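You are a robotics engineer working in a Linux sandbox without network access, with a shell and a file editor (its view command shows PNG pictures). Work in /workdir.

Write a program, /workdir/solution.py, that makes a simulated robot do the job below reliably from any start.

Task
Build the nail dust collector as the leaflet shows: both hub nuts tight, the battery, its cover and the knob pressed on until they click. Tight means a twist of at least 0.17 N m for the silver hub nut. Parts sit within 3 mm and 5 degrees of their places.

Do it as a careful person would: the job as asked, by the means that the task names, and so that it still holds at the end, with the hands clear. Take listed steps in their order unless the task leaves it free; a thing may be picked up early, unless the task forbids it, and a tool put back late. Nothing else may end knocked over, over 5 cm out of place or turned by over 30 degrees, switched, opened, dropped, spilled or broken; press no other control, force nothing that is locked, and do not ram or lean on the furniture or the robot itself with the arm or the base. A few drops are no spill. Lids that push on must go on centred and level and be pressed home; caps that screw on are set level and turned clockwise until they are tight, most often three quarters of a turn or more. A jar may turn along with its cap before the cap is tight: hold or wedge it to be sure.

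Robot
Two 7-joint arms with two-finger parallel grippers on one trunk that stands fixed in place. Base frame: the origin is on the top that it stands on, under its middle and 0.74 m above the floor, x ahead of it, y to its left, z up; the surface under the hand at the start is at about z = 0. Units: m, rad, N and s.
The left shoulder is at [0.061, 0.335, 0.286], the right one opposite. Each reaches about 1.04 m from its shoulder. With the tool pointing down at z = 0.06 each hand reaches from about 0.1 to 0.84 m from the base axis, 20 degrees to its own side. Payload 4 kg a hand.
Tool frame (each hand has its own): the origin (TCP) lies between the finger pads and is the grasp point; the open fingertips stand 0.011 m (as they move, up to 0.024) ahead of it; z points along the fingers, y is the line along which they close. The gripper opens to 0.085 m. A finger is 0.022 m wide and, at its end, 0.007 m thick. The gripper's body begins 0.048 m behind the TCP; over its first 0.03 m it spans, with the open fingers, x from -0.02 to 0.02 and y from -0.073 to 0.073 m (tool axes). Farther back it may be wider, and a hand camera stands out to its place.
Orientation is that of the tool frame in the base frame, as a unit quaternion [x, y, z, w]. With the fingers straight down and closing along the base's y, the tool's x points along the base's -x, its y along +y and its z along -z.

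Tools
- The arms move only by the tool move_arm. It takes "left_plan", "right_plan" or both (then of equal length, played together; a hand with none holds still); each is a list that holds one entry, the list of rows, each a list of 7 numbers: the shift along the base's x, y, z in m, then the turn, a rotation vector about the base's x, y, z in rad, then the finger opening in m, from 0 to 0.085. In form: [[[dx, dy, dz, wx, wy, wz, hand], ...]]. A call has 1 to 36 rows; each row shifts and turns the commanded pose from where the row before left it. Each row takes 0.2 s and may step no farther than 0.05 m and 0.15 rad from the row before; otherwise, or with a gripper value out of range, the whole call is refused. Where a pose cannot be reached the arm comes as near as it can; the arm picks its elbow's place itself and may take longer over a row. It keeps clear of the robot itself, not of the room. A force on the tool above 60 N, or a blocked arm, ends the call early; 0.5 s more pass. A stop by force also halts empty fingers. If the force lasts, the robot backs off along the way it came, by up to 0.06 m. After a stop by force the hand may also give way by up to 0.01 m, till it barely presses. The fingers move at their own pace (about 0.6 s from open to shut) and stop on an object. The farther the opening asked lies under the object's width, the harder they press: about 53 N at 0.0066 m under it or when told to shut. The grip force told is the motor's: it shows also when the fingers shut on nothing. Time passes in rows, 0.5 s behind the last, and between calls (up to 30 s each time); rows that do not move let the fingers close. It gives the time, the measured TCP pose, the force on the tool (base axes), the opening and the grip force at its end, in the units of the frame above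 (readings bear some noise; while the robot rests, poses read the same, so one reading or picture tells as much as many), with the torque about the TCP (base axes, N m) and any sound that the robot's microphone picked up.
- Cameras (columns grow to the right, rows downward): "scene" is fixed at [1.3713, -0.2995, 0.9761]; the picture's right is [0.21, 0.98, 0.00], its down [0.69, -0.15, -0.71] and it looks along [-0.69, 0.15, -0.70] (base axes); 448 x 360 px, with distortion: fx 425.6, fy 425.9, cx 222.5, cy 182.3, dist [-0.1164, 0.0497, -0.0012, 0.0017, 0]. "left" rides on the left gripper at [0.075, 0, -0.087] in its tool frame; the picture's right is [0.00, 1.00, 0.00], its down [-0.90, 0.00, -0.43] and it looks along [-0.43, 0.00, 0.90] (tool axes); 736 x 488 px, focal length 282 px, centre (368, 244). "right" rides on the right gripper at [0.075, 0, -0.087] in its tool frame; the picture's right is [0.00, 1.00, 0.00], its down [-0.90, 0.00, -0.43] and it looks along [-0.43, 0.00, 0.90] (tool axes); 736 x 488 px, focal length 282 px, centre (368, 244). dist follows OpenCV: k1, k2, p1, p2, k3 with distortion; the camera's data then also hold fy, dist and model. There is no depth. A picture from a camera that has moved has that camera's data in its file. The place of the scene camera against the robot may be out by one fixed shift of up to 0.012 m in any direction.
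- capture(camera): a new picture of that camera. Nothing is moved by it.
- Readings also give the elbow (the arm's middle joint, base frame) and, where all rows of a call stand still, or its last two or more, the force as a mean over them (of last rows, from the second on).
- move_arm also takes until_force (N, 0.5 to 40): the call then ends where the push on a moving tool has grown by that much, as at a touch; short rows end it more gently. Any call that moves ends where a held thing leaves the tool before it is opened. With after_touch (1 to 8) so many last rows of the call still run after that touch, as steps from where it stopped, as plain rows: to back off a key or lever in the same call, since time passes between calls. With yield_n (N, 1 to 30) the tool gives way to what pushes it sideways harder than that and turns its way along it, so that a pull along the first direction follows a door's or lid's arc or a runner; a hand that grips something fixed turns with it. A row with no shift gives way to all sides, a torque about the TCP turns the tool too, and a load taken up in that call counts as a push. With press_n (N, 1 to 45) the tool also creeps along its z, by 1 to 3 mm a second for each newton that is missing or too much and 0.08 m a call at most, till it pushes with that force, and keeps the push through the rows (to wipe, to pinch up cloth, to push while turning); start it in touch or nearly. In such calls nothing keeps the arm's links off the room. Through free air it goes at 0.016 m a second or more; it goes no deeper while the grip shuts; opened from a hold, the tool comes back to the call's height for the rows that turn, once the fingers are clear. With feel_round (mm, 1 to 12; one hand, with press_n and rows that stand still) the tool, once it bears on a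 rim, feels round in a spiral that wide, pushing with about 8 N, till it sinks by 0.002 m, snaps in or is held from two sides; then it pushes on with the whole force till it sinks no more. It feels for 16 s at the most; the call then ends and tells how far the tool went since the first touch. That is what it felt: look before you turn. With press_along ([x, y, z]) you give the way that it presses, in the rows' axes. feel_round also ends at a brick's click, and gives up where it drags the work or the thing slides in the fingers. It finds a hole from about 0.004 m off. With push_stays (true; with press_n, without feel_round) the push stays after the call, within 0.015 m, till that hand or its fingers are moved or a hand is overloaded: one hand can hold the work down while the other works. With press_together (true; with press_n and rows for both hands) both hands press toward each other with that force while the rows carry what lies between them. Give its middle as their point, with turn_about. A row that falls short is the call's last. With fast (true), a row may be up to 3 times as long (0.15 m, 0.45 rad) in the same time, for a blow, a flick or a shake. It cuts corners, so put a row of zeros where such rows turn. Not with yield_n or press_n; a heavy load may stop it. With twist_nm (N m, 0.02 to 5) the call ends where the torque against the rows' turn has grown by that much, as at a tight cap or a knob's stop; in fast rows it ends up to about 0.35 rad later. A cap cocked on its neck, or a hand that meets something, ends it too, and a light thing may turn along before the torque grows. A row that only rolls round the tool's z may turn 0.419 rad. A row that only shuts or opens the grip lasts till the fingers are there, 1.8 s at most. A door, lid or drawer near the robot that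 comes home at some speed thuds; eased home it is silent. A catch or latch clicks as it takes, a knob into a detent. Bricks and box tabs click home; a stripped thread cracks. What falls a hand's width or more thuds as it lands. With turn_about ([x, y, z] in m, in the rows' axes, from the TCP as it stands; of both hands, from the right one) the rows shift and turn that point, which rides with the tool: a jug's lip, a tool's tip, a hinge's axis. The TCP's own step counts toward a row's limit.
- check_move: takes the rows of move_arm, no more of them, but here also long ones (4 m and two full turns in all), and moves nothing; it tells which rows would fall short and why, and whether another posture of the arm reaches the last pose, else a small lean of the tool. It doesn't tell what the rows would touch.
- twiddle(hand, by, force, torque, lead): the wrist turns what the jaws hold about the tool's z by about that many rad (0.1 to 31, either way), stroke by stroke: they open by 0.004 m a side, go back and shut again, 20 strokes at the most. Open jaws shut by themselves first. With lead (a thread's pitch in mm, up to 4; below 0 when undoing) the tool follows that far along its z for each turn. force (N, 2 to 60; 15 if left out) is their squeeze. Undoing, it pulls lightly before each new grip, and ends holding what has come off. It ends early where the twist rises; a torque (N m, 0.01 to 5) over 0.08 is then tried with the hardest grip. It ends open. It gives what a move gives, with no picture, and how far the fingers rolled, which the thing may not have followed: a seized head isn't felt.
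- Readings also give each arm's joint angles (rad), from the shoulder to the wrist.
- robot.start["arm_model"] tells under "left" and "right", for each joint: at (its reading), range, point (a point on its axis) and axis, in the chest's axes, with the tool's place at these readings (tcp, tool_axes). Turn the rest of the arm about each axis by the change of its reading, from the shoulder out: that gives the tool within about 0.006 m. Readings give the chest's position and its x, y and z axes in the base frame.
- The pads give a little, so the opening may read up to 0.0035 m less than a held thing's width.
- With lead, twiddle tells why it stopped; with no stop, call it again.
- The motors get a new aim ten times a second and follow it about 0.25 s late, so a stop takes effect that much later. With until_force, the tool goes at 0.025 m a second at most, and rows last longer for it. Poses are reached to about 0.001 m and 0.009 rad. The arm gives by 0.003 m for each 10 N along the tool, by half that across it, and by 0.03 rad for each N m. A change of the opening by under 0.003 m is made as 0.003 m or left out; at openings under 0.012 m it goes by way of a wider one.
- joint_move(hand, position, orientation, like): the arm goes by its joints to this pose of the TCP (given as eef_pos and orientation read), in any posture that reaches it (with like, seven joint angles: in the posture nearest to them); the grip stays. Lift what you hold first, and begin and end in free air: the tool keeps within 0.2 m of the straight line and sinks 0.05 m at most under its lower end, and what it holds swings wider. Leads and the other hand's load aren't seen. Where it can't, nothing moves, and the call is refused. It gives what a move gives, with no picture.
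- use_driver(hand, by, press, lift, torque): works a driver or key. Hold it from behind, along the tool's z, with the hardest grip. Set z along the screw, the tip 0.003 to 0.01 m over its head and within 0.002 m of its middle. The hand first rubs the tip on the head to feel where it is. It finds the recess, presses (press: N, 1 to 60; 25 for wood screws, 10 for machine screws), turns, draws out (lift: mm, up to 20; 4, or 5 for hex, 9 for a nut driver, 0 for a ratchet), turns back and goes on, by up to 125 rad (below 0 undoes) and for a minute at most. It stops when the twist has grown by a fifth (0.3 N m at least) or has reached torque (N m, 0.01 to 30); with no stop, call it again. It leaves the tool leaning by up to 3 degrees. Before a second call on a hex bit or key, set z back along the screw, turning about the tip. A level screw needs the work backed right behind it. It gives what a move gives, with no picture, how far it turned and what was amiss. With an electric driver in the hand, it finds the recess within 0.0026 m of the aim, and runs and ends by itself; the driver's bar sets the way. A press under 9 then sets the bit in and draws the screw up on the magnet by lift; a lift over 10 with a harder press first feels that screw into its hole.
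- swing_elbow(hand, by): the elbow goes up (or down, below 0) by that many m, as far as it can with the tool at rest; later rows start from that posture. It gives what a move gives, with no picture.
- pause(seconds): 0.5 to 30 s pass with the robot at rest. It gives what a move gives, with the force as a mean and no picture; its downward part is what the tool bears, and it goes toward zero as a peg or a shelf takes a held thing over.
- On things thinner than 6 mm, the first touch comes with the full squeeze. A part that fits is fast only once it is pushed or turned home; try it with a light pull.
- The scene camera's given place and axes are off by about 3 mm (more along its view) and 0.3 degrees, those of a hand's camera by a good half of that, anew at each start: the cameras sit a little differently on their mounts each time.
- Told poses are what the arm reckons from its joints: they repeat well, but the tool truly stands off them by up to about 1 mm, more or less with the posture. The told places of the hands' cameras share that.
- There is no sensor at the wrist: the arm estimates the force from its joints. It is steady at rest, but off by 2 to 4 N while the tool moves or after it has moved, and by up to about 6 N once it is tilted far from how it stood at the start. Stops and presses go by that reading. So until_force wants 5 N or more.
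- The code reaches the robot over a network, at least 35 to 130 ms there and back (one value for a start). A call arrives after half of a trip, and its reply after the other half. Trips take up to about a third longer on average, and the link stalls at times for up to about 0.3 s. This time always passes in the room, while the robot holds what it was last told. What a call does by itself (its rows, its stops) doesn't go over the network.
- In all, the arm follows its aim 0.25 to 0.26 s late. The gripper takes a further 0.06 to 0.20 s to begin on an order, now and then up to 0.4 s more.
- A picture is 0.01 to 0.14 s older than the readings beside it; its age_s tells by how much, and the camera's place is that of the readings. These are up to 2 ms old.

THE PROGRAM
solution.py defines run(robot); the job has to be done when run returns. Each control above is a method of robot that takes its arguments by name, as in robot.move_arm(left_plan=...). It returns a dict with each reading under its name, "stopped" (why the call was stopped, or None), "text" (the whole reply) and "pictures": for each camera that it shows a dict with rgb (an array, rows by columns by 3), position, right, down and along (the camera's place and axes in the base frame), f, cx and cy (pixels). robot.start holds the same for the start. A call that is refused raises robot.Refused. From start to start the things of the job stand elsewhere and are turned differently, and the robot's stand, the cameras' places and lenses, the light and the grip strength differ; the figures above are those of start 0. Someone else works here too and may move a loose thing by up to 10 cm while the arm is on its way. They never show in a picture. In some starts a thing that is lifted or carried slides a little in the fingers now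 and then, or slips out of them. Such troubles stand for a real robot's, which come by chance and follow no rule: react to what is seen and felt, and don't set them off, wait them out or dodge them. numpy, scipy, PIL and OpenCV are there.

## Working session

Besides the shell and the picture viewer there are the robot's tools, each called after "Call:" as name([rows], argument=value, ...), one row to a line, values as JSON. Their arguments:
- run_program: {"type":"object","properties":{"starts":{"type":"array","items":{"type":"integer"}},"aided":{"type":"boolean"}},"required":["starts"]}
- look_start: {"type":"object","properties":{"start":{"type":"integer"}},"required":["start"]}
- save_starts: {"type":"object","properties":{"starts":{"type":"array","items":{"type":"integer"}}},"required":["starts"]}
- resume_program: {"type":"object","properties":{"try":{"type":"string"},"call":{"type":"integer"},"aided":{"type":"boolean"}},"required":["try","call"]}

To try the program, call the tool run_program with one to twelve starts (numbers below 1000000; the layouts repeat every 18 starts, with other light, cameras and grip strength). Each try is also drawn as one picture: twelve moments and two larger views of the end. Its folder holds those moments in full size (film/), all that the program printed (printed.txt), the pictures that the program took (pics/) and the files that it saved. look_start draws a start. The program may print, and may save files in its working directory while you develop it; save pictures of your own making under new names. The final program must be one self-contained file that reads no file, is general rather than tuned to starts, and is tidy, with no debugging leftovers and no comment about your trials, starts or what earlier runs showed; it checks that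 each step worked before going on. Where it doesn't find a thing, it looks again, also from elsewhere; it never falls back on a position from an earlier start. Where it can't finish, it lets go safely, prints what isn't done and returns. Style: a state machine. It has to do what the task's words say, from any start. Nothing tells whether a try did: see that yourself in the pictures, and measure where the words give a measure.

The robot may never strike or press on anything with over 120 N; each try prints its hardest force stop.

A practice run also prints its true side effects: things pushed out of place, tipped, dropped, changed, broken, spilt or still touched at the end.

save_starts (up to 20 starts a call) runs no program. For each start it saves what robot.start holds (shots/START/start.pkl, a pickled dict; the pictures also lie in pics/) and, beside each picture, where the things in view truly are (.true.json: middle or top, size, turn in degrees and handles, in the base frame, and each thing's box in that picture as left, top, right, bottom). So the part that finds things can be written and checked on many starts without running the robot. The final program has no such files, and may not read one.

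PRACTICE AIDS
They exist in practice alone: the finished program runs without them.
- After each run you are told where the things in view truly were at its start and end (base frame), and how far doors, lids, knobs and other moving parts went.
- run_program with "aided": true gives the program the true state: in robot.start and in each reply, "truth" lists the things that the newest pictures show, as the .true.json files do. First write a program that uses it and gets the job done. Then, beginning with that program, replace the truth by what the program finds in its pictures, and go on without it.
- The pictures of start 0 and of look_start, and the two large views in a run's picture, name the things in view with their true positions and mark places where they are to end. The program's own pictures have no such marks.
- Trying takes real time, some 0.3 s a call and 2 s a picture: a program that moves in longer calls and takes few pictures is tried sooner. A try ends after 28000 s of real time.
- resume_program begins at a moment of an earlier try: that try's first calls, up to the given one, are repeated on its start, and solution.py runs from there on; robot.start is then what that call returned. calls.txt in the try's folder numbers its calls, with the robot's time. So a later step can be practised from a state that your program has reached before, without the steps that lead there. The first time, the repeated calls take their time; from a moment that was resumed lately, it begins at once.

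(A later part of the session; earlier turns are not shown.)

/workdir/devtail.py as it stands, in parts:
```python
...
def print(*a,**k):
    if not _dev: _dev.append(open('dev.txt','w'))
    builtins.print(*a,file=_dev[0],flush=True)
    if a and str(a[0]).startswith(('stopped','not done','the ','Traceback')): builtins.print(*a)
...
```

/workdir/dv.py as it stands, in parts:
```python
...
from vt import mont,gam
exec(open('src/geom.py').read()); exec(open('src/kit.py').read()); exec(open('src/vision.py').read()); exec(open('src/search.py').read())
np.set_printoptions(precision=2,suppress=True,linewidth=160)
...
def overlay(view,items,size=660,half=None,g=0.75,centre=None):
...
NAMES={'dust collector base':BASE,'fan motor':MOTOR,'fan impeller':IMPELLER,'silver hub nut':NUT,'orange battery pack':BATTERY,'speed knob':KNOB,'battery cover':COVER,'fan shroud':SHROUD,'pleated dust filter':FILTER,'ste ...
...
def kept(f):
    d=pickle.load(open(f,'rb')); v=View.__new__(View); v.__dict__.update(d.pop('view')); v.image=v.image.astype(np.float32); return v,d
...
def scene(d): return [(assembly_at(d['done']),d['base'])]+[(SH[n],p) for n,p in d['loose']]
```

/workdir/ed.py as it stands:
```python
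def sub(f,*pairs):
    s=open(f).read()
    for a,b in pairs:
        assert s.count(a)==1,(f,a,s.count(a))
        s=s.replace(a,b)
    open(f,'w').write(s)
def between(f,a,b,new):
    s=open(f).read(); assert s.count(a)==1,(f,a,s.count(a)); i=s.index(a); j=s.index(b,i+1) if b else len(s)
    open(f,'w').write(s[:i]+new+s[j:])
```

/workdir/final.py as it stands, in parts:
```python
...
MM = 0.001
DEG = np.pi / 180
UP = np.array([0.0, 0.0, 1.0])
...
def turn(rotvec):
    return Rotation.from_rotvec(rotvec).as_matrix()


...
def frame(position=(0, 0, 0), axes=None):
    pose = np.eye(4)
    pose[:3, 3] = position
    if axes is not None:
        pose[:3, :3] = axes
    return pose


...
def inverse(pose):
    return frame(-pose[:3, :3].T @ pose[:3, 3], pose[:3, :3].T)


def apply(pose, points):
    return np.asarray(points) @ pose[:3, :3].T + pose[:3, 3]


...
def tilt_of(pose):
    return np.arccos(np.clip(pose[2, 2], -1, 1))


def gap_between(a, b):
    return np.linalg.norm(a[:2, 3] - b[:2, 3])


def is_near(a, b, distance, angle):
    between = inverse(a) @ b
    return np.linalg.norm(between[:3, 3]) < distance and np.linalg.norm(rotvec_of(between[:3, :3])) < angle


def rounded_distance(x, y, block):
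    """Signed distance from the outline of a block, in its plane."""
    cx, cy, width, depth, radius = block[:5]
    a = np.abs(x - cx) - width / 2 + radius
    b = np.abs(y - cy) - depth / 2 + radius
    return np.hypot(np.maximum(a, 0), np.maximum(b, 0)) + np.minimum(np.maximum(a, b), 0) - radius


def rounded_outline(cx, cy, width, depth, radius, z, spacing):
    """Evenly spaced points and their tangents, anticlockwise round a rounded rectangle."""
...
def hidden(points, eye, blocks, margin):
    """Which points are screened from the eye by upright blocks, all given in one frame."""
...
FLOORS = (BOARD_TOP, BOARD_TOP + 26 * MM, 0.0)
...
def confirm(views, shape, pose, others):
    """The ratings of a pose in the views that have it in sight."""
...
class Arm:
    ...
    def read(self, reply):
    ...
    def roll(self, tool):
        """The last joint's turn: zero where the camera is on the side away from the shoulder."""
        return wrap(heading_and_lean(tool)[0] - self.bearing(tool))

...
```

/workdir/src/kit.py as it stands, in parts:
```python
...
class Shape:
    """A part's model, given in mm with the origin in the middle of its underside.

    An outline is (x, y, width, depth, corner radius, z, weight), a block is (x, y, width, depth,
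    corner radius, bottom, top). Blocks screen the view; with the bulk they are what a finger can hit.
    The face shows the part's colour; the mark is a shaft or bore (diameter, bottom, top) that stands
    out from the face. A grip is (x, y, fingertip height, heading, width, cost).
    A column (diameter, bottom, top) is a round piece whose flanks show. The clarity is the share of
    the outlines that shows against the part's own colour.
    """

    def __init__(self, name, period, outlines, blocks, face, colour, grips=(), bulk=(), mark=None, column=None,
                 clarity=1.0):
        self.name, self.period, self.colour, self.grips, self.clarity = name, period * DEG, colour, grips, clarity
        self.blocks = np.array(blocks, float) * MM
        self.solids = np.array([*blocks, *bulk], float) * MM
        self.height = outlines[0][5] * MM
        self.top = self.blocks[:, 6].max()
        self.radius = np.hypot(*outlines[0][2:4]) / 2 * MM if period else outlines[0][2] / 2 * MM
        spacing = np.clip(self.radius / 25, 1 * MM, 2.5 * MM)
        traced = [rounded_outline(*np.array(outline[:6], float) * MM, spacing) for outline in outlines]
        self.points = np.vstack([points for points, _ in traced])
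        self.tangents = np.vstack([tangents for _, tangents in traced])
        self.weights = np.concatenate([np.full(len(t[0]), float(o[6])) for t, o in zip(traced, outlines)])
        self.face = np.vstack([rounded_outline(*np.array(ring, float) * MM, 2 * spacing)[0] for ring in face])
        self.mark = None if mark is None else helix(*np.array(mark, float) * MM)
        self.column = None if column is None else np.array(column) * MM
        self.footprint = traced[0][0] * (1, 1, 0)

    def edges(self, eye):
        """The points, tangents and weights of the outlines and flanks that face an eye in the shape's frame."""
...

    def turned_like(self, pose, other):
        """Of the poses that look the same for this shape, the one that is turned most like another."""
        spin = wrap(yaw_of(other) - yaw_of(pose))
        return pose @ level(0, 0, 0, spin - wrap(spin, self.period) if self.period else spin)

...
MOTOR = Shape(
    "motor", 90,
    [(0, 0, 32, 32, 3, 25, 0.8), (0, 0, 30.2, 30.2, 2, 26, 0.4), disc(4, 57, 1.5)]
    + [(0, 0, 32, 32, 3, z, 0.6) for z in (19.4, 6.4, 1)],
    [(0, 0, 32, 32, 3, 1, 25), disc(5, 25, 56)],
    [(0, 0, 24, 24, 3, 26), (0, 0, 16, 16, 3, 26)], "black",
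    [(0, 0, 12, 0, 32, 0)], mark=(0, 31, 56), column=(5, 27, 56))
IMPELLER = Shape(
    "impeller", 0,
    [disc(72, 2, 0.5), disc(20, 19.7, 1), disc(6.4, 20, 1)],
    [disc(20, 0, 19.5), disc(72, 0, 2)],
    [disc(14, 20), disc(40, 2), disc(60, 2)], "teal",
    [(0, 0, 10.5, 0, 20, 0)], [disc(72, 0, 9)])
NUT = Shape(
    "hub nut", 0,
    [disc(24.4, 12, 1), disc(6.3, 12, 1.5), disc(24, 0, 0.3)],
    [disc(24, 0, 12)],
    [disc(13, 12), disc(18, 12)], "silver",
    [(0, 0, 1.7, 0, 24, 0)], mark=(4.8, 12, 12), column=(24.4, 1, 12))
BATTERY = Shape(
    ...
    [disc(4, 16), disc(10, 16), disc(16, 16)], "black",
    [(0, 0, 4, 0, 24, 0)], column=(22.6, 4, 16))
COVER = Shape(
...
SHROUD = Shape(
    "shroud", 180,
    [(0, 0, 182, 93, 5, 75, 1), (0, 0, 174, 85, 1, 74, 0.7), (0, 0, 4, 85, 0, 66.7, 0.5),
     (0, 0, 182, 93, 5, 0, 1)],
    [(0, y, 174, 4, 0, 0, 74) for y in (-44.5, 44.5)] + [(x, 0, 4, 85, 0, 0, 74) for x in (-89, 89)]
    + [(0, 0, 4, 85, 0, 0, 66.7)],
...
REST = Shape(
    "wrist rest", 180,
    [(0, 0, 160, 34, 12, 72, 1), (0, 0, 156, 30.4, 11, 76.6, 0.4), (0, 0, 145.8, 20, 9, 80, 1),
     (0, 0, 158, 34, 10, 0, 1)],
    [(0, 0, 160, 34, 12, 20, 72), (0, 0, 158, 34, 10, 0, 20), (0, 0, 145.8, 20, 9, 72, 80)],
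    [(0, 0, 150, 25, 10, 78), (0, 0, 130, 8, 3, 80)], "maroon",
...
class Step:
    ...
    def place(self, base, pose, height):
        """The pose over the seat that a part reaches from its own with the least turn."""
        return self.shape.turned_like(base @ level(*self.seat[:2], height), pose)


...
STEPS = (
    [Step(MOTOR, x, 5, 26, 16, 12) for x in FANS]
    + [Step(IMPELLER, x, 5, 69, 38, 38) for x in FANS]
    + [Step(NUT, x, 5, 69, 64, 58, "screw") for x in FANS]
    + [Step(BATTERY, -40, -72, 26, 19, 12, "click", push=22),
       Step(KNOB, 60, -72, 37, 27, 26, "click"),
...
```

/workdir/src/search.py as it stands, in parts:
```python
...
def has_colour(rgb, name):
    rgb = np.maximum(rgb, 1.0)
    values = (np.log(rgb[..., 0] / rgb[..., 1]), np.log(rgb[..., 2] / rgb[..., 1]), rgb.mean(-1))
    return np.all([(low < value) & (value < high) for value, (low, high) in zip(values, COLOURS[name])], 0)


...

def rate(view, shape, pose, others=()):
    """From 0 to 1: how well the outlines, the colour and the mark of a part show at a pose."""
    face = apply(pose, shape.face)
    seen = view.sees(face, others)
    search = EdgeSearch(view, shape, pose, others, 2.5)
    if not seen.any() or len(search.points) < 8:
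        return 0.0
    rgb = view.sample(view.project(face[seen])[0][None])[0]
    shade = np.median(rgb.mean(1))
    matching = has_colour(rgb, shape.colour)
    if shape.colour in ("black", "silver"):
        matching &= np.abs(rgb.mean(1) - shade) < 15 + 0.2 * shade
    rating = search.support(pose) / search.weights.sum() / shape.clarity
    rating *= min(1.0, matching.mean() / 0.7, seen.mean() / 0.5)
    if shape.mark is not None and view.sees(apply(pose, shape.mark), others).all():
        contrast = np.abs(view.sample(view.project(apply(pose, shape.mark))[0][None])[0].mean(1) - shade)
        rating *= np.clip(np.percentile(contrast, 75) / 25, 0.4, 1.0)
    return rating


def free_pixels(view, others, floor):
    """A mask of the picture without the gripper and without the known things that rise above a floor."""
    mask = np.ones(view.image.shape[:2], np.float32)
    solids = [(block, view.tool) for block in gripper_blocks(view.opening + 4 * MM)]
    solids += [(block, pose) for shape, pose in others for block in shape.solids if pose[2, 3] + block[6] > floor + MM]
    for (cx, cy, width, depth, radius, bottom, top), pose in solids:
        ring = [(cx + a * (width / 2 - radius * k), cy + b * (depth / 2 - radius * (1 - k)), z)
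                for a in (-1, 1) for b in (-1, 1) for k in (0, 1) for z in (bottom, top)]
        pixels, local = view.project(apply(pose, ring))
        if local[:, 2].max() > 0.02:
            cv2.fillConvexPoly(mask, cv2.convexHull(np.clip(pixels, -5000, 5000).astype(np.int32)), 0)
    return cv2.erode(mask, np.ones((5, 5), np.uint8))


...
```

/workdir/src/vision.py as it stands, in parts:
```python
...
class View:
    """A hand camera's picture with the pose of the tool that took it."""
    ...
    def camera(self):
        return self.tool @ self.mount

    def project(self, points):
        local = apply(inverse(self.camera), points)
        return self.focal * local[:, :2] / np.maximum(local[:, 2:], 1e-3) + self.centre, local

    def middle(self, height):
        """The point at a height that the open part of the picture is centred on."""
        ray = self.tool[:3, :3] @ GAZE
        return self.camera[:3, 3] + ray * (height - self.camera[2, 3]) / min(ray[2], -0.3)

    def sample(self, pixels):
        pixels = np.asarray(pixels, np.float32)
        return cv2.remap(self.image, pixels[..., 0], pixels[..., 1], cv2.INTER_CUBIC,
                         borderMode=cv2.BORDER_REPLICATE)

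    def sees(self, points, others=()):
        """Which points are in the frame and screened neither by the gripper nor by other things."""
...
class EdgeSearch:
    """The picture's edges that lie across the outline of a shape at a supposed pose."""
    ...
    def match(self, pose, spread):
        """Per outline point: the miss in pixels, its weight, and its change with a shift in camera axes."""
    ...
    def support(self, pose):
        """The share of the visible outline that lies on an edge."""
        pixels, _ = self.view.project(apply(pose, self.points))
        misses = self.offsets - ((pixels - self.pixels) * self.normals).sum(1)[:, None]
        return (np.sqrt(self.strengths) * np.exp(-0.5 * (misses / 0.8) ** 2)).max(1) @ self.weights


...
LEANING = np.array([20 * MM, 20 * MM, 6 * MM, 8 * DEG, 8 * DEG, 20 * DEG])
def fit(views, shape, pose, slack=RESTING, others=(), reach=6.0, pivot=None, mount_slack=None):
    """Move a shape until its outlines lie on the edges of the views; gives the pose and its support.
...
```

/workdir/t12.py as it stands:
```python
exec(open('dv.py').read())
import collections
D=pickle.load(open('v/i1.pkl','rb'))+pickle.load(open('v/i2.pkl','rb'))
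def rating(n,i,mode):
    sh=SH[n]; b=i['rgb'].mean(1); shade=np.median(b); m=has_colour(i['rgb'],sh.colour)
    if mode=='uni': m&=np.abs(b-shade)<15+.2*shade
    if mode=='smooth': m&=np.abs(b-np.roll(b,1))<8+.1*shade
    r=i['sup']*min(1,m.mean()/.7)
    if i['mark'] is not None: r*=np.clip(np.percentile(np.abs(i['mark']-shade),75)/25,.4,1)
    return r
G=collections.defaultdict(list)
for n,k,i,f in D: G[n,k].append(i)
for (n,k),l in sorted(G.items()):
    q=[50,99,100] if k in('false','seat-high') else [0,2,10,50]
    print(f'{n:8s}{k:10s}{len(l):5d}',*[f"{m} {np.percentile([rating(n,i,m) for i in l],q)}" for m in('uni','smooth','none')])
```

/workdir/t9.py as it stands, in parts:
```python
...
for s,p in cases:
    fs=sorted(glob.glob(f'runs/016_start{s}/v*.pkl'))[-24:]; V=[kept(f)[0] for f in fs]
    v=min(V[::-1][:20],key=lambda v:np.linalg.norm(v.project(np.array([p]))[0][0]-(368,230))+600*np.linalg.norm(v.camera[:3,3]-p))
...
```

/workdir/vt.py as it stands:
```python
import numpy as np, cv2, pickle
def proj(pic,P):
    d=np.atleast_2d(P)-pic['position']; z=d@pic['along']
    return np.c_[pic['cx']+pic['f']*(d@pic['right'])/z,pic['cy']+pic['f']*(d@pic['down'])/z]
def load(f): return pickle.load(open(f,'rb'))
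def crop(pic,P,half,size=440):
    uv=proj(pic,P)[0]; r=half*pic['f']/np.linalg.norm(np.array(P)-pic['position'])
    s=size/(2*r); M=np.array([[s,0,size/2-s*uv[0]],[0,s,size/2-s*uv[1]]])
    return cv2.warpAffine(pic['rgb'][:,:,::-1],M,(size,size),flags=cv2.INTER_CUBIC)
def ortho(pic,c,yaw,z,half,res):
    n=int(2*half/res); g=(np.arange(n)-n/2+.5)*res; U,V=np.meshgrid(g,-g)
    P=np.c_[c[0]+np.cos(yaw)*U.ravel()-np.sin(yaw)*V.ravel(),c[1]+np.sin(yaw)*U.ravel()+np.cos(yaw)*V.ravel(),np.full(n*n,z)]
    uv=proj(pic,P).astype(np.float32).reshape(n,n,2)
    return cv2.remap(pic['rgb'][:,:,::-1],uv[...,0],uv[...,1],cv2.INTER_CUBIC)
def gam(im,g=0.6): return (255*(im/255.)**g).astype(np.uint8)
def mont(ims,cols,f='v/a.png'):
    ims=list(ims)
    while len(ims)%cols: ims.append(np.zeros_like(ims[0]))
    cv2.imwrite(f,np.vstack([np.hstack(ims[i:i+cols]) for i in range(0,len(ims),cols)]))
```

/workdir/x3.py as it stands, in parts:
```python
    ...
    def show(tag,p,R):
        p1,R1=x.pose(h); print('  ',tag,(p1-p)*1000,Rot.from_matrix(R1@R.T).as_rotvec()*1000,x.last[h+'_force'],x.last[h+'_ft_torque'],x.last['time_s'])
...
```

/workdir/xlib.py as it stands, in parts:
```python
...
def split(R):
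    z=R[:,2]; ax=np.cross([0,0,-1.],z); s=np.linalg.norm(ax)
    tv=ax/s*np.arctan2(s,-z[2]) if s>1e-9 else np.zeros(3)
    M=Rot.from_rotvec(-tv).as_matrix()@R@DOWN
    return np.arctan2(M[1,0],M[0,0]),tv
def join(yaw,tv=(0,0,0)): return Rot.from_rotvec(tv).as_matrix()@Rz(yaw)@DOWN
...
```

```bash
cd /workdir; cat > t13.py <<'E'
exec(open('dv.py').read())
import collections
R=collections.defaultdict(list)
for run in sorted(glob.glob('runs/018_start*')):
    for f in sorted(glob.glob(run+'/v*.pkl'))[:70]:
        d=pickle.load(open(f,'rb'))
        if d['done']>1 or d['state'] not in('approach','pick','inspect'): continue
        v,d=kept(f); T=scene(d)
        L=[t[1] for t in T[1:] if t[0] is MOTOR and tilt_of(t[1])<.01 and gap_between(t[1],v.tool)<.04] if d['state']!='inspect' else [STEPS[d['done']].place(d['base'],d['base'],.012)]
        for p in L:
            O=[t for t in T if t[0] is not MOTOR]; p,s=fit([v],MOTOR,p,others=O,reach=3)
            if s<.4: continue
            S=EdgeSearch(v,MOTOR,p,O,2.5); sup=(np.sqrt(S.strengths)*np.exp(-.5*(S.offsets/.8)**2)).max(1); miss,w,slope,local=S.match(p,1.2)
            own=slope@(v.camera[:3,:3].T@p[:3,:3])*MM; r=np.hypot(*S.points[:,:2].T); z=np.where(r<3*MM,np.where(S.points[:,2]>56.5*MM,57,40),np.round(S.points[:,2]/MM,1))
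            for k in set(z):
                m=z==k; R[d['state'],k].append((sup[m].mean(),S.weights[m].sum()/S.weights.sum(),(w*miss*own[:,2])[m].sum()/((w*own[:,2]**2)[m].sum()+1e-3)))
for k,l in sorted(R.items()): print(k,len(l),np.percentile(l,[10,50,90],axis=0).T.round(2).tolist())
exec(open('t12.py').read().split('G=')[0].split('\n',1)[1])
F=sorted([(rating(n,i,'smooth'),f) for n,k,i,f in D if n=='motor' and k=='false'])[::-1][:25]; print([(round(r,2),f[5:]) for r,f in F])
E
python t13.py
```

```text
('approach', np.float64(1.0)) 25 [[0.72, 0.89, 0.94], [0.08, 0.09, 0.09], [-0.0, 0.47, 0.99]]
('approach', np.float64(6.4)) 25 [[0.54, 0.63, 0.86], [0.08, 0.09, 0.09], [-1.43, -0.88, -0.03]]
('approach', np.float64(19.4)) 25 [[0.52, 0.8, 0.89], [0.08, 0.09, 0.09], [-0.41, 0.09, 0.63]]
('approach', np.float64(25.0)) 25 [[0.53, 0.67, 0.8], [0.36, 0.37, 0.37], [-0.71, -0.04, 0.18]]
('approach', np.float64(26.0)) 25 [[0.43, 0.64, 0.79], [0.17, 0.17, 0.17], [-0.15, 0.11, 0.38]]
('approach', np.float64(40.0)) 25 [[0.3, 0.55, 0.84], [0.1, 0.11, 0.12], [-0.0, 0.0, 0.0]]
('approach', np.float64(57.0)) 25 [[0.51, 0.75, 0.9], [0.09, 0.09, 0.09], [-0.41, -0.05, 0.23]]
('inspect', np.float64(19.4)) 61 [[0.43, 0.59, 0.78], [0.1, 0.17, 0.17], [-0.54, 1.24, 2.88]]
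('inspect', np.float64(25.0)) 61 [[0.7, 0.75, 0.83], [0.45, 0.45, 0.48], [-0.99, -0.63, -0.03]]
('inspect', np.float64(26.0)) 61 [[0.29, 0.49, 0.6], [0.21, 0.21, 0.23], [0.61, 1.15, 1.68]]
('inspect', np.float64(40.0)) 61 [[0.3, 0.54, 0.71], [0.06, 0.07, 0.07], [-0.0, -0.0, 0.0]]
('inspect', np.float64(57.0)) 61 [[0.53, 0.73, 0.85], [0.11, 0.11, 0.12], [-0.2, 0.38, 1.09]]
('pick', np.float64(1.0)) 24 [[0.83, 0.89, 0.94], [0.11, 0.11, 0.11], [-0.29, 0.02, 0.34]]
('pick', np.float64(6.4)) 24 [[0.72, 0.84, 0.89], [0.11, 0.11, 0.11], [-0.18, 0.02, 0.14]]
('pick', np.float64(19.4)) 24 [[0.61, 0.8, 0.88], [0.11, 0.11, 0.11], [-0.52, -0.06, 0.1]]
('pick', np.float64(25.0)) 24 [[0.64, 0.8, 0.89], [0.24, 0.25, 0.25], [-0.25, -0.11, 0.03]]
('pick', np.float64(26.0)) 24 [[0.5, 0.77, 0.87], [0.11, 0.12, 0.12], [-0.07, 0.04, 0.16]]
('pick', np.float64(40.0)) 24 [[0.44, 0.61, 0.78], [0.19, 0.19, 0.2], [-0.0, 0.0, 0.0]]
('pick', np.float64(57.0)) 24 [[0.55, 0.66, 0.82], [0.12, 0.12, 0.12], [-0.06, 0.1, 0.2]]
[(np.float64(0.71), '018_start46/v0035.pkl'), (np.float64(0.68), '018_start46/v0029.pkl'), (np.float64(0.63), '015_start20/v0035.pkl'), (np.float64(0.61), '015_start9/v0035.pkl'), (np.float64(0.6), '015_start21/v0035.pkl'), (np.float64(0.59), '018_start40/v0023.pkl'), (np.float64(0.59), '018_start47/v0038.pkl'), (np.float64(0.59), '015_start19/v0038.pkl'), (np.float64(0.59), '018_start46/v0038.pkl'), (np.float64(0.58), '015_start21/v0035.pkl'), (np.float64(0.58), '015_start19/v0038.pkl'), (np.float64(0.57), '015_start20/v0038.pkl'), (np.float64(0.57), '018_start40/v0023.pkl'), (np.float64(0.57), '018_start41/v0023.pkl'), (np.float64(0.57), '018_start44/v0035.pkl'), (np.float64(0.56), '018_start44/v0038.pkl'), (np.float64(0.56), '015_start19/v0029.pkl'), (np.float64(0.56), '015_start20/v0035.pkl'),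 (np.float64(0.56), '015_start20/v0023.pkl'), (np.float64(0.55), '015_start20/v0029.pkl'), (np.float64(0.55), '018_start46/v0023.pkl'), (np.float64(0.55), '015_start20/v0023.pkl'), (np.float64(0.55), '018_start45/v0023.pkl'), (np.float64(0.55), '016_start32/v0038.pkl'), (np.float64(0.54), '015_start17/v0035.pkl')]
```

```bash
cd /workdir; python - <<'E'
from ed import *
sub('src/kit.py',('column=(5, 27, 56))','column=(5, 27, 56), clarity=0.88)'),
('''        self.top = self.blocks[:, 6].max()
''','''        self.top = self.blocks[:, 6].max()
        self.middle = self.top / 2 * UP
'''))
between('src/search.py','def rate(','def free_pixels(','''def rate(view, shape, pose, others=()):
    """From 0 to 1: how well the outlines, the colour and the mark of a part show at a pose."""
    face = apply(pose, shape.face)
    seen = view.sees(face, others)
    search = EdgeSearch(view, shape, pose, others, 2.5)
    if not seen.any() or len(search.points) < 8:
        return 0.0
    eye = apply(inverse(pose), view.camera[:3, 3])
    facing = eye[2] > 0.5 * np.linalg.norm(eye)
    rgb = view.sample(view.project(face[seen])[0][None])[0]
    brightness = rgb.mean(1)
    shade, matching = np.median(brightness), has_colour(rgb, shape.colour)
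    if facing and shape.colour in ("black", "silver"):
        matching &= np.abs(brightness - np.roll(brightness, 1)) < 8 + 0.1 * shade
    rating = search.support(pose) / search.weights.sum() / shape.clarity
    rating *= min(1.0, matching.mean() / 0.7, seen.mean() / 0.5)
    if facing and shape.mark is not None and view.sees(apply(pose, shape.mark), others).all():
        contrast = np.abs(view.sample(view.project(apply(pose, shape.mark))[0][None])[0].mean(1) - shade)
        rating *= np.clip(np.percentile(contrast, 75) / 25, 0.4, 1.0)
    return rating


''')
E
cat > tum.py <<'E'
def spread_over_cap(limit, spacing):
    """Tilts up to a limit, as rotation vectors, that lean the vertical in evenly spaced directions."""
    count = int(2 * np.pi * (1 - np.cos(limit)) / spacing ** 2) + 1
    tilts, ways = np.arccos(np.linspace(1, np.cos(limit), count)), np.arange(count) * np.pi * (3 - np.sqrt(5))
    return tilts[:, None] * np.c_[np.cos(ways), np.sin(ways), np.zeros(count)]


EDGE_WAYS = turn(spread_over_cap(85 * DEG, 28 * DEG)) @ UP


def edge_directions(image):
    """Per pixel: the cosine and sine of twice an edge's direction, times how distinct it is."""
    gx, gy = (cv2.Sobel(image, -1, *order, scale=1 / 8) for order in ((1, 0), (0, 1)))
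    scale = 1 / ((gx * gx + gy * gy).mean(2) + 5.0 ** 2)
    return (gy * gy - gx * gx).mean(2) * scale, -2 * (gx * gy).mean(2) * scale


def evidence(views, shape, cells, step):
    """For cells in space: how far the views agree on an edge along each of EDGE_WAYS, and on the shape's colour."""
    total, count = np.zeros((len(EDGE_WAYS) + 1, len(cells)), np.float32), np.zeros(len(cells), np.float32)
    for view in views:
        pixels, local = view.project(cells)
        free = np.pad(free_pixels(view, (), 0)[1:-1, 1:-1], 1)
        u, v = np.clip(np.rint(pixels), 0, np.array(free.shape[::-1]) - 1).astype(int).T
        seen = np.flatnonzero(free[v, u] * (local[:, 2] > 0.02))
        u, v, rays = u[seen], v[seen], (local[seen, :2] / local[seen, 2:]).astype(np.float32)
        cos2, sin2 = edge_directions(view.image)
        size = max(1, round(BLUR * step * view.focal / view.camera[2, 3]))
        maps = np.array([cv2.dilate(cos2 * np.cos(k * np.pi / 6) + sin2 * np.sin(k * np.pi / 6), np.ones((size, size), np.uint8))
                         for k in range(12)], np.float32)
        maps -= MEAN*maps.mean(0)
        for layer, way in zip(total, (EDGE_WAYS @ view.camera[:3, :3]).astype(np.float32)):
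            du, dv = (way[:2] - way[2] * rays).T
            layer[seen] += maps[np.rint(np.arctan2(dv, du) * 12 / np.pi).astype(int) % 12, v, u]
        total[-1, seen] += has_colour(view.image, shape.colour)[v, u]
        count[seen] += 1
    return total / np.maximum(count, 2)
BLUR=1.3; MEAN=1.0

def tumbled(views, shape, point, span, others):
    """Rough poses of a shape that lies in any way and at any height near a point, the best first."""
    step = np.clip(shape.radius / 7, 2 * MM, 6 * MM)
    size = np.hypot(shape.radius, shape.top / 2)
    pad = int(size / step) + 1
    corner = np.r_[point[:2] - span, 0]
    inner = (np.array([2 * span, 2 * span, 0.11]) / step).astype(int)
    cells = corner + step * (np.indices(inner + 2 * pad).reshape(3, -1).T - pad)
    volume = evidence(views, shape, cells, step)
    for other, pose in others:
        local = apply(inverse(pose), cells)
        near = np.flatnonzero(np.abs(local - other.middle).max(1) < other.radius + other.top)
        x, y, z = local[near].T
        for block in other.solids:
            volume[:-1, near[(rounded_distance(x, y, block) < step / 2) & (z < block[6] + step / 2)]] = 0
    volume = np.rint(100 * volume).astype(np.int16).reshape(-1, *(inner + 2 * pad))

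    def summed(layers, points):
        total = np.zeros(inner, np.int16)
        for layer, (i, j, k) in zip(layers, np.rint(points / step).astype(int) + pad):
            total += volume[layer, i:i + inner[0], j:j + inner[1], k:k + inner[2]]
        return total / np.float32(100 * len(points))

    found, spacing = [], 2 * step / size
    for tilt in spread_over_cap((100 if shape.radius < 30 * MM else 45) * DEG, spacing):
        for yaw in np.arange(0, max(shape.period, 1e-3), spacing):
            axes = turn(tilt) @ turn(yaw * UP)
            points, tangents, weights = shape.edges(0.25 * axes[2] + shape.middle)
            picks = np.searchsorted(np.cumsum(weights), np.linspace(0.01, 0.99, 50) * weights.sum())
            face = (shape.face[::len(shape.face) // 8] - shape.middle) @ axes.T
            score = summed(np.abs(tangents[picks] @ axes.T @ EDGE_WAYS.T).argmax(1), (points[picks] - shape.middle) @ axes.T)
            score *= 0.2 + summed([-1] * len(face), face)
            cell = np.array(np.unravel_index(score.argmax(), inner))
            found.append((score.max(), frame(corner + step * cell, axes) @ frame(-shape.middle)))
    poses = []
    for sc, pose in sorted(found, key=lambda entry: -entry[0]):
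        if len(poses) < 20 and not any(is_near(shape.turned_like(pose, other), other, 4 * step, 1.6 * spacing) for other in poses):
            poses.append(pose)
    return poses
E
cat > t14.py <<'E'
exec(open('dv.py').read()); exec(open('tum.py').read())
import time,sys
cases=[(25,IMPELLER,(0.476,-0.125,0.056)),(26,MOTOR,(0.578,0.001,0.035)),(28,MOTOR,(0.385,-0.023,0.024)),(29,NUT,(0.558,-0.089,0.033)),(30,NUT,(0.574,-0.096,0.032)),(31,SHROUD,(0.727,0.116,0.068)),(33,IMPELLER,(0.479,-0.036,0.053)),(35,IMPELLER,(0.499,0.125,0.065)),(37,REST,(0.493,-0.045,0.09)),(38,NUT,(0.617,0.142,0.067))]
for s,sh,p in cases:
    L=[]
    for f in sorted(glob.glob(f'runs/016_start{s}/v*.pkl')):
        d=pickle.load(open(f,'rb'))
        if any(NAMES.get(t['name']) is sh and np.linalg.norm(np.subtract(t['centre'],p))<.004 for t in d['truth'] or []) and d['held'] is None:
            v=View.__new__(View); v.__dict__.update(d['view']); off=np.linalg.norm(v.middle(p[2])[:2]-p[:2])
            L.append((int(f[-8:-4]),d['state'][:3],round(off*1e3),round(np.linalg.norm(v.camera[:3,3]-p)*1e3)))
    print(s,sh.name,[l for l in L if l[2]<110][:12])
E
python t14.py
```

```text
25 impeller [(722, 'sur', 24, 248), (725, 'sur', 22, 244), (793, 'sur', 10, 180), (796, 'sur', 7, 179), (799, 'sur', 13, 181), (826, 'sur', 27, 248), (829, 'sur', 25, 247)]
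26 motor [(257, 'sur', 24, 196), (260, 'sur', 21, 190), (263, 'sur', 20, 186), (281, 'sur', 24, 264), (284, 'sur', 32, 271), (294, 'sur', 18, 183), (299, 'sur', 22, 189), (304, 'sur', 23, 191)]
28 motor [(78, 'sur', 22, 267), (81, 'sur', 28, 272), (84, 'sur', 48, 240), (87, 'sur', 56, 230), (90, 'sur', 53, 234), (93, 'sur', 62, 251), (96, 'sur', 72, 235), (99, 'sur', 74, 232), (102, 'sur', 38, 239), (105, 'sur', 45, 230), (108, 'sur', 43, 233), (147, 'sur', 107, 293)]
29 hub nut [(173, 'sur', 18, 253), (176, 'sur', 23, 257), (209, 'sur', 17, 217), (212, 'sur', 21, 214), (215, 'sur', 23, 209), (239, 'sur', 91, 297), (242, 'sur', 87, 281), (282, 'sur', 6, 214), (285, 'sur', 6, 214), (288, 'sur', 10, 212), (330, 'sur', 72, 267), (333, 'sur', 70, 260)]
30 hub nut [(215, 'sur', 25, 253), (218, 'sur', 31, 259), (236, 'sur', 16, 218), (239, 'sur', 20, 215), (242, 'sur', 23, 211), (251, 'sur', 84, 297), (254, 'sur', 81, 278), (263, 'sur', 13, 212), (266, 'sur', 9, 215), (269, 'sur', 7, 216), (272, 'sur', 7, 214), (275, 'sur', 2, 214)]
31 shroud [(576, 'sur', 59, 223), (579, 'sur', 56, 219), (582, 'sur', 39, 241), (585, 'sur', 33, 245), (588, 'sur', 44, 237), (591, 'sur', 52, 238), (594, 'sur', 96, 218), (597, 'sur', 98, 198), (609, 'sur', 89, 210), (612, 'sur', 86, 228), (615, 'sur', 89, 197), (618, 'sur', 47, 209)]
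33 impeller [(129, 'sur', 48, 233), (132, 'sur', 63, 255), (177, 'sur', 75, 242), (180, 'sur', 87, 271), (253, 'sur', 73, 242), (256, 'sur', 88, 271)]
35 impeller [(227, 'ins', 34, 184), (230, 'ins', 32, 179), (233, 'ins', 32, 177), (236, 'sur', 42, 235), (239, 'sur', 42, 235), (284, 'sur', 84, 262), (287, 'sur', 80, 255)]
37 wrist rest [(659, 'ins', 14, 209), (676, 'ins', 14, 210), (694, 'ins', 14, 210), (715, 'ins', 14, 209)]
38 hub nut [(254, 'ins', 28, 205), (257, 'ins', 32, 198), (260, 'ins', 27, 209), (263, 'sur', 27, 223), (266, 'sur', 43, 234), (269, 'sur', 96, 222), (272, 'sur', 94, 207), (275, 'sur', 87, 183), (296, 'sur', 51, 196), (299, 'sur', 47, 187), (302, 'sur', 41, 175), (305, 'sur', 60, 199)]
```

```bash
cd /workdir; cat > t15.py <<'E'
exec(open('dv.py').read()); exec(open('tum.py').read())
import time,sys
exec(' '.join(sys.argv[1:]))
cases=[(25,IMPELLER,(0.476,-0.125,0.056),(722,725),(793,796,799)),(26,MOTOR,(0.578,0.001,0.035),(281,284),(257,260,263)),(28,MOTOR,(0.385,-0.023,0.024),(78,81),(102,105,108)),(29,NUT,(0.558,-0.089,0.033),(173,176),(209,212,215)),(30,NUT,(0.574,-0.096,0.032),(215,218),(236,239,242)),(31,SHROUD,(0.727,0.116,0.068),(576,579),(582,585,588)),(33,IMPELLER,(0.479,-0.036,0.053),(129,132),(129,132,180)),(35,IMPELLER,(0.499,0.125,0.065),(236,239),(227,230,233)),(38,NUT,(0.617,0.142,0.067),(263,266),(254,257,260))]
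ims=[]
for s,sh,p,far,near in cases:
    for ns,span in ((far,.12),(near,.03)):
        V=[kept(f'runs/016_start{s}/v{n:04d}.pkl') for n in ns]; d=V[0][1]; V=[v for v,_ in V]; O=[o for o in scene(d) if np.linalg.norm(apply(o[1],o[0].middle)-p)>.012 or o[0] is not sh]
        t=time.time(); R=tumbled(V,sh,V[0].middle(0) if span>.1 else np.array(p),span,O); t1=time.time()-t
        err=lambda q:round(np.linalg.norm(apply(q,sh.middle)-p)*1e3)
        F=[fit(V,sh,q,LEANING,O,reach=8,pivot=frame(sh.middle))[0] for q in R]; r=[sum(c)/max(len(c),2) for c in (confirm(V,sh,q,O) for q in F)]; k=int(np.argmax(r))
        print(s,sh.name,span,f'{t1:.1f}s {time.time()-t-t1:.1f}s',[err(q) for q in R[:8]],'best',k,round(r[k],2),err(F[k]),round(np.degrees(tilt_of(F[k]))),'false',round(max([a for a,q in zip(r,F) if err(q)>12],default=0),2),flush=True)
        ims.append(overlay(V[1],[(sh,F[k],O)],220))
mont(ims,6)
E
python t15.py
```

```text
25 impeller 0.12 0.6s 0.7s [5, 5, 9, 8, 14, 6, 6, 45] best 1 0.67 1 0 false 0.29
25 impeller 0.03 0.3s 1.0s [6, 6, 5, 15, 7, 10, 16, 16] best 0 0.9 1 0 false 0.0
26 motor 0.12 9.2s 2.6s [2, 146, 2, 92, 158, 20, 14, 14] best 2 0.77 1 66 false 0.49
26 motor 0.03 2.0s 4.3s [3, 23, 20, 4, 11, 9, 7, 12] best 15 0.73 1 66 false 0.45
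28 motor 0.12 8.9s 2.5s [90, 95, 77, 110, 86, 110, 94, 106] best 6 0.49 88 39 false 0.49
28 motor 0.03 2.0s 4.0s [31, 26, 27, 28, 29, 35, 12, 19] best 1 0.54 23 101 false 0.54
29 hub nut 0.12 4.1s 1.3s [79, 82, 189, 196, 32, 79, 41, 80] best 18 0.6 77 82 false 0.6
29 hub nut 0.03 0.7s 2.1s [27, 31, 28, 25, 28, 26, 33, 67] best 2 0.58 27 67 false 0.58
30 hub nut 0.12 3.7s 1.1s [74, 35, 50, 76, 74, 74, 69, 192] best 14 0.71 179 82 false 0.71
30 hub nut 0.03 0.6s 2.1s [31, 30, 36, 21, 31, 29, 25, 24] best 5 0.58 29 64 false 0.58
31 shroud 0.12 7.0s 3.7s [10, 46, 35, 47, 32, 30, 21, 11] best 7 0.53 13 28 false 0.53
31 shroud 0.03 4.5s 5.6s [2, 14, 10, 6, 22, 8, 14, 9] best 0 0.87 0 15 false 0.53
33 impeller 0.12 0.6s 0.8s [2, 9, 12, 7, 10, 23, 4, 9] best 0 0.9 1 10 false 0.38
33 impeller 0.03 0.3s 1.2s [2, 8, 6, 7, 12, 23, 6] best 3 0.89 1 10 false 0.42
35 impeller 0.12 0.4s 0.9s [114, 4, 112, 130, 106, 122, 114, 109] best 1 0.73 3 42 false 0.49
35 impeller 0.03 0.3s 1.4s [4, 7, 22, 23, 21, 22, 39, 21] best 0 0.64 2 41 false 0.35
38 hub nut 0.12 4.3s 1.4s [53, 140, 125, 66, 100, 60, 67, 101] best 17 0.97 119 3 false 0.97
38 hub nut 0.03 0.7s 2.4s [42, 32, 49, 44, 27, 2, 41, 54] best 16 0.71 1 96 false 0.55
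```

View /workdir/v/a.png

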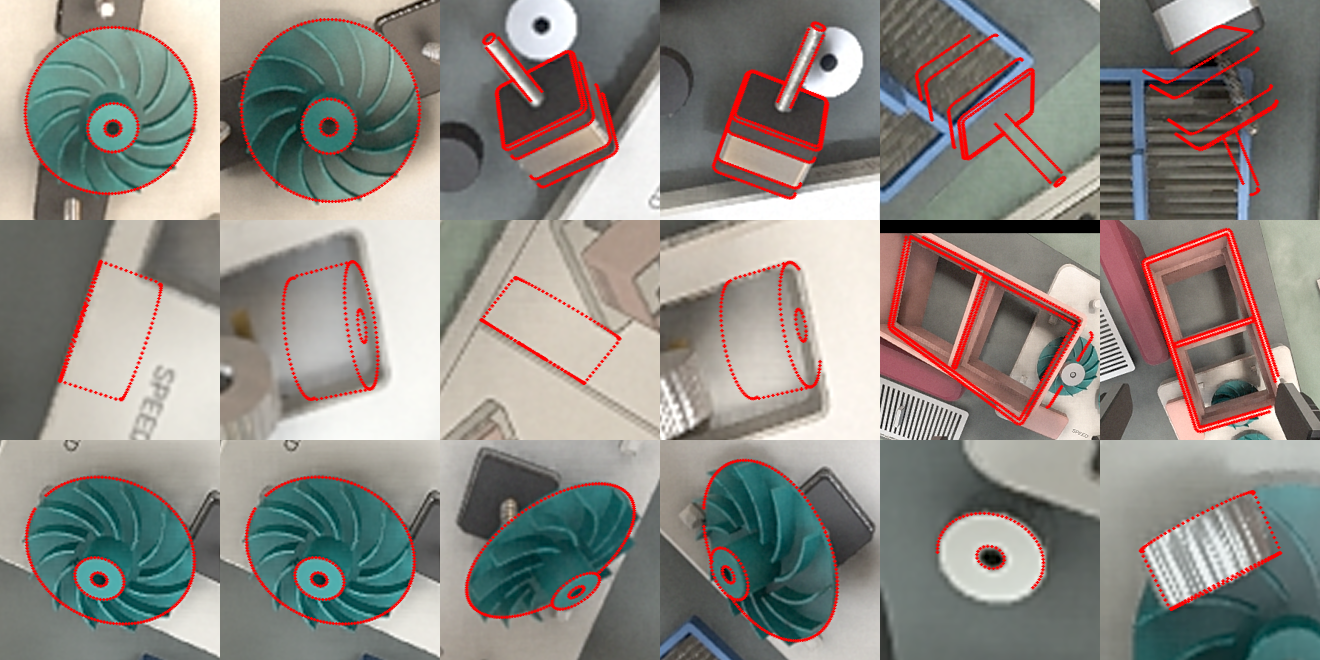

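```bash
cd /workdir; python - <<'E'
from ed import *
between('src/kit.py','        self.column = None','    def turned_like','''        self.columns = [(rounded_outline(0, 0, *np.array([width, width, radius, 0, 0.5]) * MM)[0],
                         np.arange(bottom, top) * MM) for width, radius, bottom, top in columns]
        self.footprint = traced[0][0] * (1, 1, 0)

    def edges(self, eye):
        """The points, tangents and weights of the outlines and flanks that face an eye in the shape's frame."""
        edges = [(self.points, self.tangents, self.weights)]
        for ring, heights in self.columns:
            bearings = np.angle((eye - ring) @ (1, 1j, 0) / (eye @ (1, 1j, 0)))
            for flank in ring[[bearings.argmin(), bearings.argmax()]] if np.ptp(bearings) < 1 else ():
                edges.append((flank + np.outer(heights, UP), np.tile(UP, (len(heights), 1)), np.ones(len(heights))))
        points, tangents, weights = map(np.concatenate, zip(*edges))
        rays = (eye - points) / np.linalg.norm(eye - points, axis=1, keepdims=True)
        weights = weights * np.linalg.norm(np.cross(tangents, rays), axis=1)
        keep = ~hidden(points, eye, self.blocks, -0.2 * MM)
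        return points[keep], tangents[keep], weights[keep]

''')
sub('src/kit.py',('mark=None, column=None,','mark=None, columns=(),'),
('column=(5, 27, 56)','columns=[(5, 2.5, 27, 56), (32, 3, 2, 25)]'),('column=(24.4, 1, 12)','columns=[(24.4, 12.2, 1, 12)]'),('column=(22.6, 4, 16)','columns=[(22.6, 11.3, 4, 16)]'),
('A column (diameter, bottom, top) is a round piece whose flanks show. The clarity is the share of\n    the outlines that','A column (width, corner radius, bottom, top) is a piece whose flanks show. The clarity is the\n    share of the outlines that'))
E
cat > t15.py <<'E'
exec(open('dv.py').read()); exec(open('tum.py').read())
import time,sys
ONLY=None; FAR=.36
exec(' '.join(sys.argv[1:]))
cases=[(25,IMPELLER,(0.476,-0.125,0.056)),(26,MOTOR,(0.578,0.001,0.035)),(28,MOTOR,(0.385,-0.023,0.024)),(29,NUT,(0.558,-0.089,0.033)),(30,NUT,(0.574,-0.096,0.032)),(31,SHROUD,(0.727,0.116,0.068)),(33,IMPELLER,(0.479,-0.036,0.053)),(35,IMPELLER,(0.499,0.125,0.065)),(38,NUT,(0.617,0.142,0.067))]
FIRST={25:722,26:281,28:78,29:173,30:215,31:576,33:129,35:236,38:263}
ims=[]
for s,sh,p in cases:
    if ONLY and s not in ONLY: continue
    V=[]; d0=None
    for f in sorted(glob.glob(f'runs/016_start{s}/v*.pkl')):
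        if int(f[-8:-4])<FIRST[s]: continue
        v,d=kept(f)
        if d['state']!='survey': break
        d0=d0 or d
        if v.camera[2,3]>.265 and np.linalg.norm(v.camera[:3,3]-p)<FAR and all(np.linalg.norm(v.camera[:3,3]-w.camera[:3,3])>.01 for w in V): V.append(v)
    O=[o for o in scene(d0) if np.linalg.norm(apply(o[1],o[0].middle)-p)>.012 or o[0] is not sh]
    t=time.time(); R=tumbled(V,sh,np.add(p,(.03,-.02,0)),.12,O); t1=time.time()-t
    err=lambda q:round(np.linalg.norm(apply(q,sh.middle)-p)*1e3)
    F=[fit(V,sh,q,LEANING,O,reach=6,pivot=frame(sh.middle))[0] for q in R]; r=[sum(c)/max(len(c),2) for c in (confirm(V,sh,q,O) for q in F)]; k=int(np.argmax(r))
    print(s,sh.name,len(V),f'{t1:.1f}s {time.time()-t-t1:.1f}s',[err(q) for q in R[:10]],'best',k,round(r[k],2),err(F[k]),round(np.degrees(tilt_of(F[k]))),'false',round(max([a for a,q in zip(r,F) if err(q)>12],default=0),2),flush=True)
    ims.append(overlay(V[1],[(sh,F[k],O)],220))
mont(ims,5)
E
python t15.py; python t15.py 'ONLY=(26,28,29,30,38);FAR=.45'
```

```text
25 impeller 2 0.5s 0.7s [6, 7, 7, 5, 5, 7, 26, 5] best 0 0.67 1 0 false 0.34
26 motor 9 11.2s 7.2s [1, 188, 186, 4, 189, 180, 179, 187, 8, 149] best 14 0.78 1 66 false 0.4
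28 motor 7 11.8s 6.3s [186, 92, 99, 184, 104, 92, 97, 84, 181, 186] best 10 0.74 31 89 false 0.74
29 hub nut 12 9.9s 4.9s [81, 143, 81, 155, 49, 154, 155, 140, 81, 150] best 7 0.58 141 90 false 0.58
30 hub nut 12 10.0s 4.8s [76, 150, 135, 51, 75, 149, 149, 135, 161, 38] best 2 0.52 134 80 false 0.52
31 shroud 35 14.9s 52.1s [3, 11, 9, 11, 8, 27, 27, 22, 10, 17] best 0 0.9 0 15 false 0.42
33 impeller 11 1.7s 3.5s [3, 6, 7, 8, 9, 6, 17, 9] best 0 0.88 1 10 false 0.35
35 impeller 10 1.9s 3.0s [116, 3, 8, 116, 111, 116, 112, 117, 102, 26] best 1 0.69 2 43 false 0.4
38 hub nut 14 10.0s 4.6s [183, 177, 116, 183, 182, 178, 77, 174, 90, 90] best 16 0.44 166 66 false 0.44
26 motor 12 13.1s 9.2s [1, 4, 183, 179, 149, 8, 184, 6, 177, 181] best 1 0.78 1 66 false 0.37
28 motor 13 12.1s 9.3s [186, 95, 93, 187, 184, 102, 33, 93, 104, 185] best 6 0.75 31 90 false 0.75
29 hub nut 16 10.6s 5.9s [81, 81, 154, 35, 145, 155, 150, 140, 24, 159] best 7 0.56 142 91 false 0.56
30 hub nut 16 9.8s 5.6s [76, 51, 148, 161, 75, 150, 150, 137, 38, 161] best 2 0.57 149 78 false 0.57
38 hub nut 17 9.5s 4.5s [183, 177, 183, 182, 178, 117, 174, 78, 126, 77] best 16 0.44 166 66 false 0.44<string>:43: RuntimeWarning: divide by zero encountered in divide
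<string>:43: RuntimeWarning: divide by zero encountered in divide
```

```bash
cd /workdir; python - <<'E'
from ed import *
sub('src/kit.py',('(eye - ring) @ (1, 1j, 0) / (eye @ (1, 1j, 0))','(eye - ring) @ (1, 1j, 0) * (eye @ (1, -1j, 0))'))
sub('tum.py',('    poses = []\n','    poses = []; DBG[:]=[found]\n'),('BLUR=1.3','DBG=[]; BLUR=1.3'))
s=open('t15.py').read()
s=s.replace("    ims.append(overlay(V[1],[(sh,F[k],O)],220))","""    L=sorted(DBG[0],key=lambda e:-e[0]); print('   top',round(L[0][0],3),'true',[(i,round(float(a),3)) for i,(a,q) in enumerate(L) if err(q)<6][:2])
    for q in [F[k]]+R[:4]:
        v=min(V,key=lambda v:np.linalg.norm(v.middle(.03)-q[:3,3])); ims.append(overlay(v,[(sh,q,O)],220))""")
open('t15.py','w').write(s)
E
python t15.py 'ONLY=(28,29,38)'
```

```text
28 motor 7 10.3s 6.2s [186, 92, 99, 184, 104, 92, 97, 84, 181, 186] best 10 0.74 31 89 false 0.74
   top 0.294 true [(112, 0.153), (208, 0.14)]
29 hub nut 12 9.3s 4.9s [81, 143, 81, 155, 49, 154, 155, 140, 81, 150] best 7 0.58 141 90 false 0.58
   top 0.598 true []
38 hub nut 14 9.0s 4.1s [183, 177, 116, 183, 182, 178, 77, 174, 90, 90] best 16 0.44 166 66 false 0.44
   top 0.442 true [(84, 0.15)]
```

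View /workdir/v/a.png

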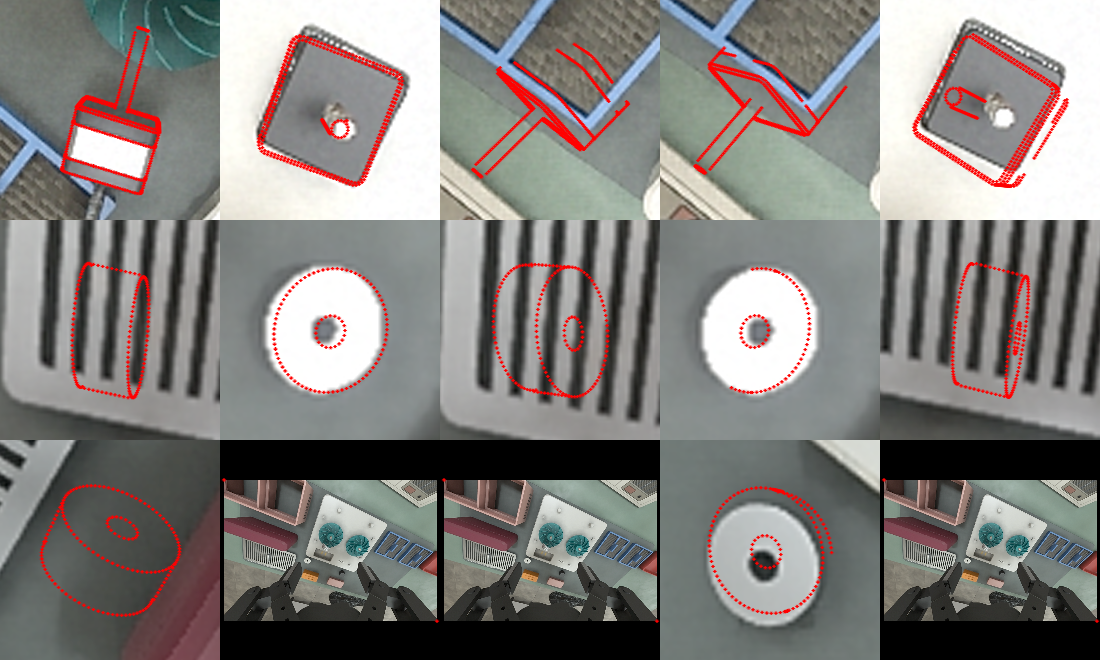

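```bash
cd /workdir; python - <<'E'
from ed import *
sub('tum.py',('def evidence(views, shape, cells, step):','def evidence(views, shape, cells, step, others):'),
('free = np.pad(free_pixels(view, (), 0)[1:-1, 1:-1], 1)','free = np.pad((free_pixels(view, others[:1], FLOORS[1]) * free_pixels(view, others[1:], 0))[1:-1, 1:-1], 1)'),
('evidence(views, shape, cells, step)\n','evidence(views, shape, cells, step, others)\n'),
('    for other, pose in others:\n','    for other, pose in others[:SUP]:\n'),('DBG=[];','SUP=1; DBG=[];'))
E
python t15.py 'ONLY=(25,26,28,29,30,33,35,38)'; cp v/a.png v/b.png; python t15.py 'ONLY=(25,26,28,33,35,38);SUP=0'
```

```text
25 impeller 2 0.4s 0.5s [3, 12, 9, 7, 10, 10] best 1 0.67 1 0 false 0
   top 0.134 true [(0, 0.134), (1, 0.128)]
26 motor 9 10.1s 9.5s [1, 4, 8, 4, 1, 8, 8, 14, 8, 37] best 4 0.78 1 66 false 0.36
   top 0.275 true [(0, 0.275), (1, 0.265)]
28 motor 7 10.0s 8.1s [92, 106, 107, 98, 97, 60, 153, 110, 140, 108] best 13 0.74 31 89 false 0.74
   top 0.2 true []
29 hub nut 12 6.9s 5.5s [122, 49, 154, 44, 80, 51, 24, 164, 83, 107] best 19 0.54 162 55 false 0.54
   top 0.353 true []
30 hub nut 12 6.5s 5.4s [51, 125, 161, 38, 50, 77, 72, 47, 34, 36] best 10 0.47 133 81 false 0.47
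   top 0.313 true []
33 impeller 11 1.2s 3.2s [3, 6, 7, 9, 8, 8, 11, 20] best 0 0.88 1 10 false 0.33
   top 0.17 true [(0, 0.17), (1, 0.168)]
35 impeller 10 1.2s 2.9s [3, 3, 17, 13, 30, 33, 121, 117, 22] best 0 0.69 2 43 false 0.35
   top 0.163 true [(0, 0.163), (1, 0.13)]
38 hub nut 14 6.3s 4.9s [183, 177, 183, 182, 178, 101, 80, 77, 106, 111] best 4 0.42 174 38 false 0.42
   top 0.442 true [(61, 0.168)]
25 impeller 2 0.3s 0.5s [10, 11, 57, 7, 15, 5, 37, 61, 10, 59] best 0 0.67 1 0 false 0.4
   top 0.133 true [(2, 0.128), (4, 0.126)]
26 motor 9 9.7s 8.8s [1, 4, 8, 6, 1, 8, 144, 86, 14, 6] best 4 0.78 1 66 false 0.37
   top 0.279 true [(0, 0.279), (1, 0.267)]
28 motor 7 9.9s 7.7s [92, 106, 107, 137, 98, 97, 139, 60, 110, 79] best 17 0.74 31 89 false 0.74
   top 0.2 true []
33 impeller 11 1.2s 3.0s [7, 7, 7, 7, 14, 8, 10, 27, 25] best 0 0.88 1 10 false 0.0
   top 0.183 true [(1, 0.17), (2, 0.168)]
35 impeller 10 1.1s 3.2s [3, 3, 13, 120, 33, 25, 126, 108, 18, 126] best 0 0.69 2 43 false 0.39
   top 0.165 true [(0, 0.165), (1, 0.13)]
38 hub nut 14 5.8s 3.3s [183, 177, 74, 183, 72, 104, 72, 182, 82, 178] best 9 0.42 174 38 false 0.42
   top 0.442 true [(77, 0.168)]
```

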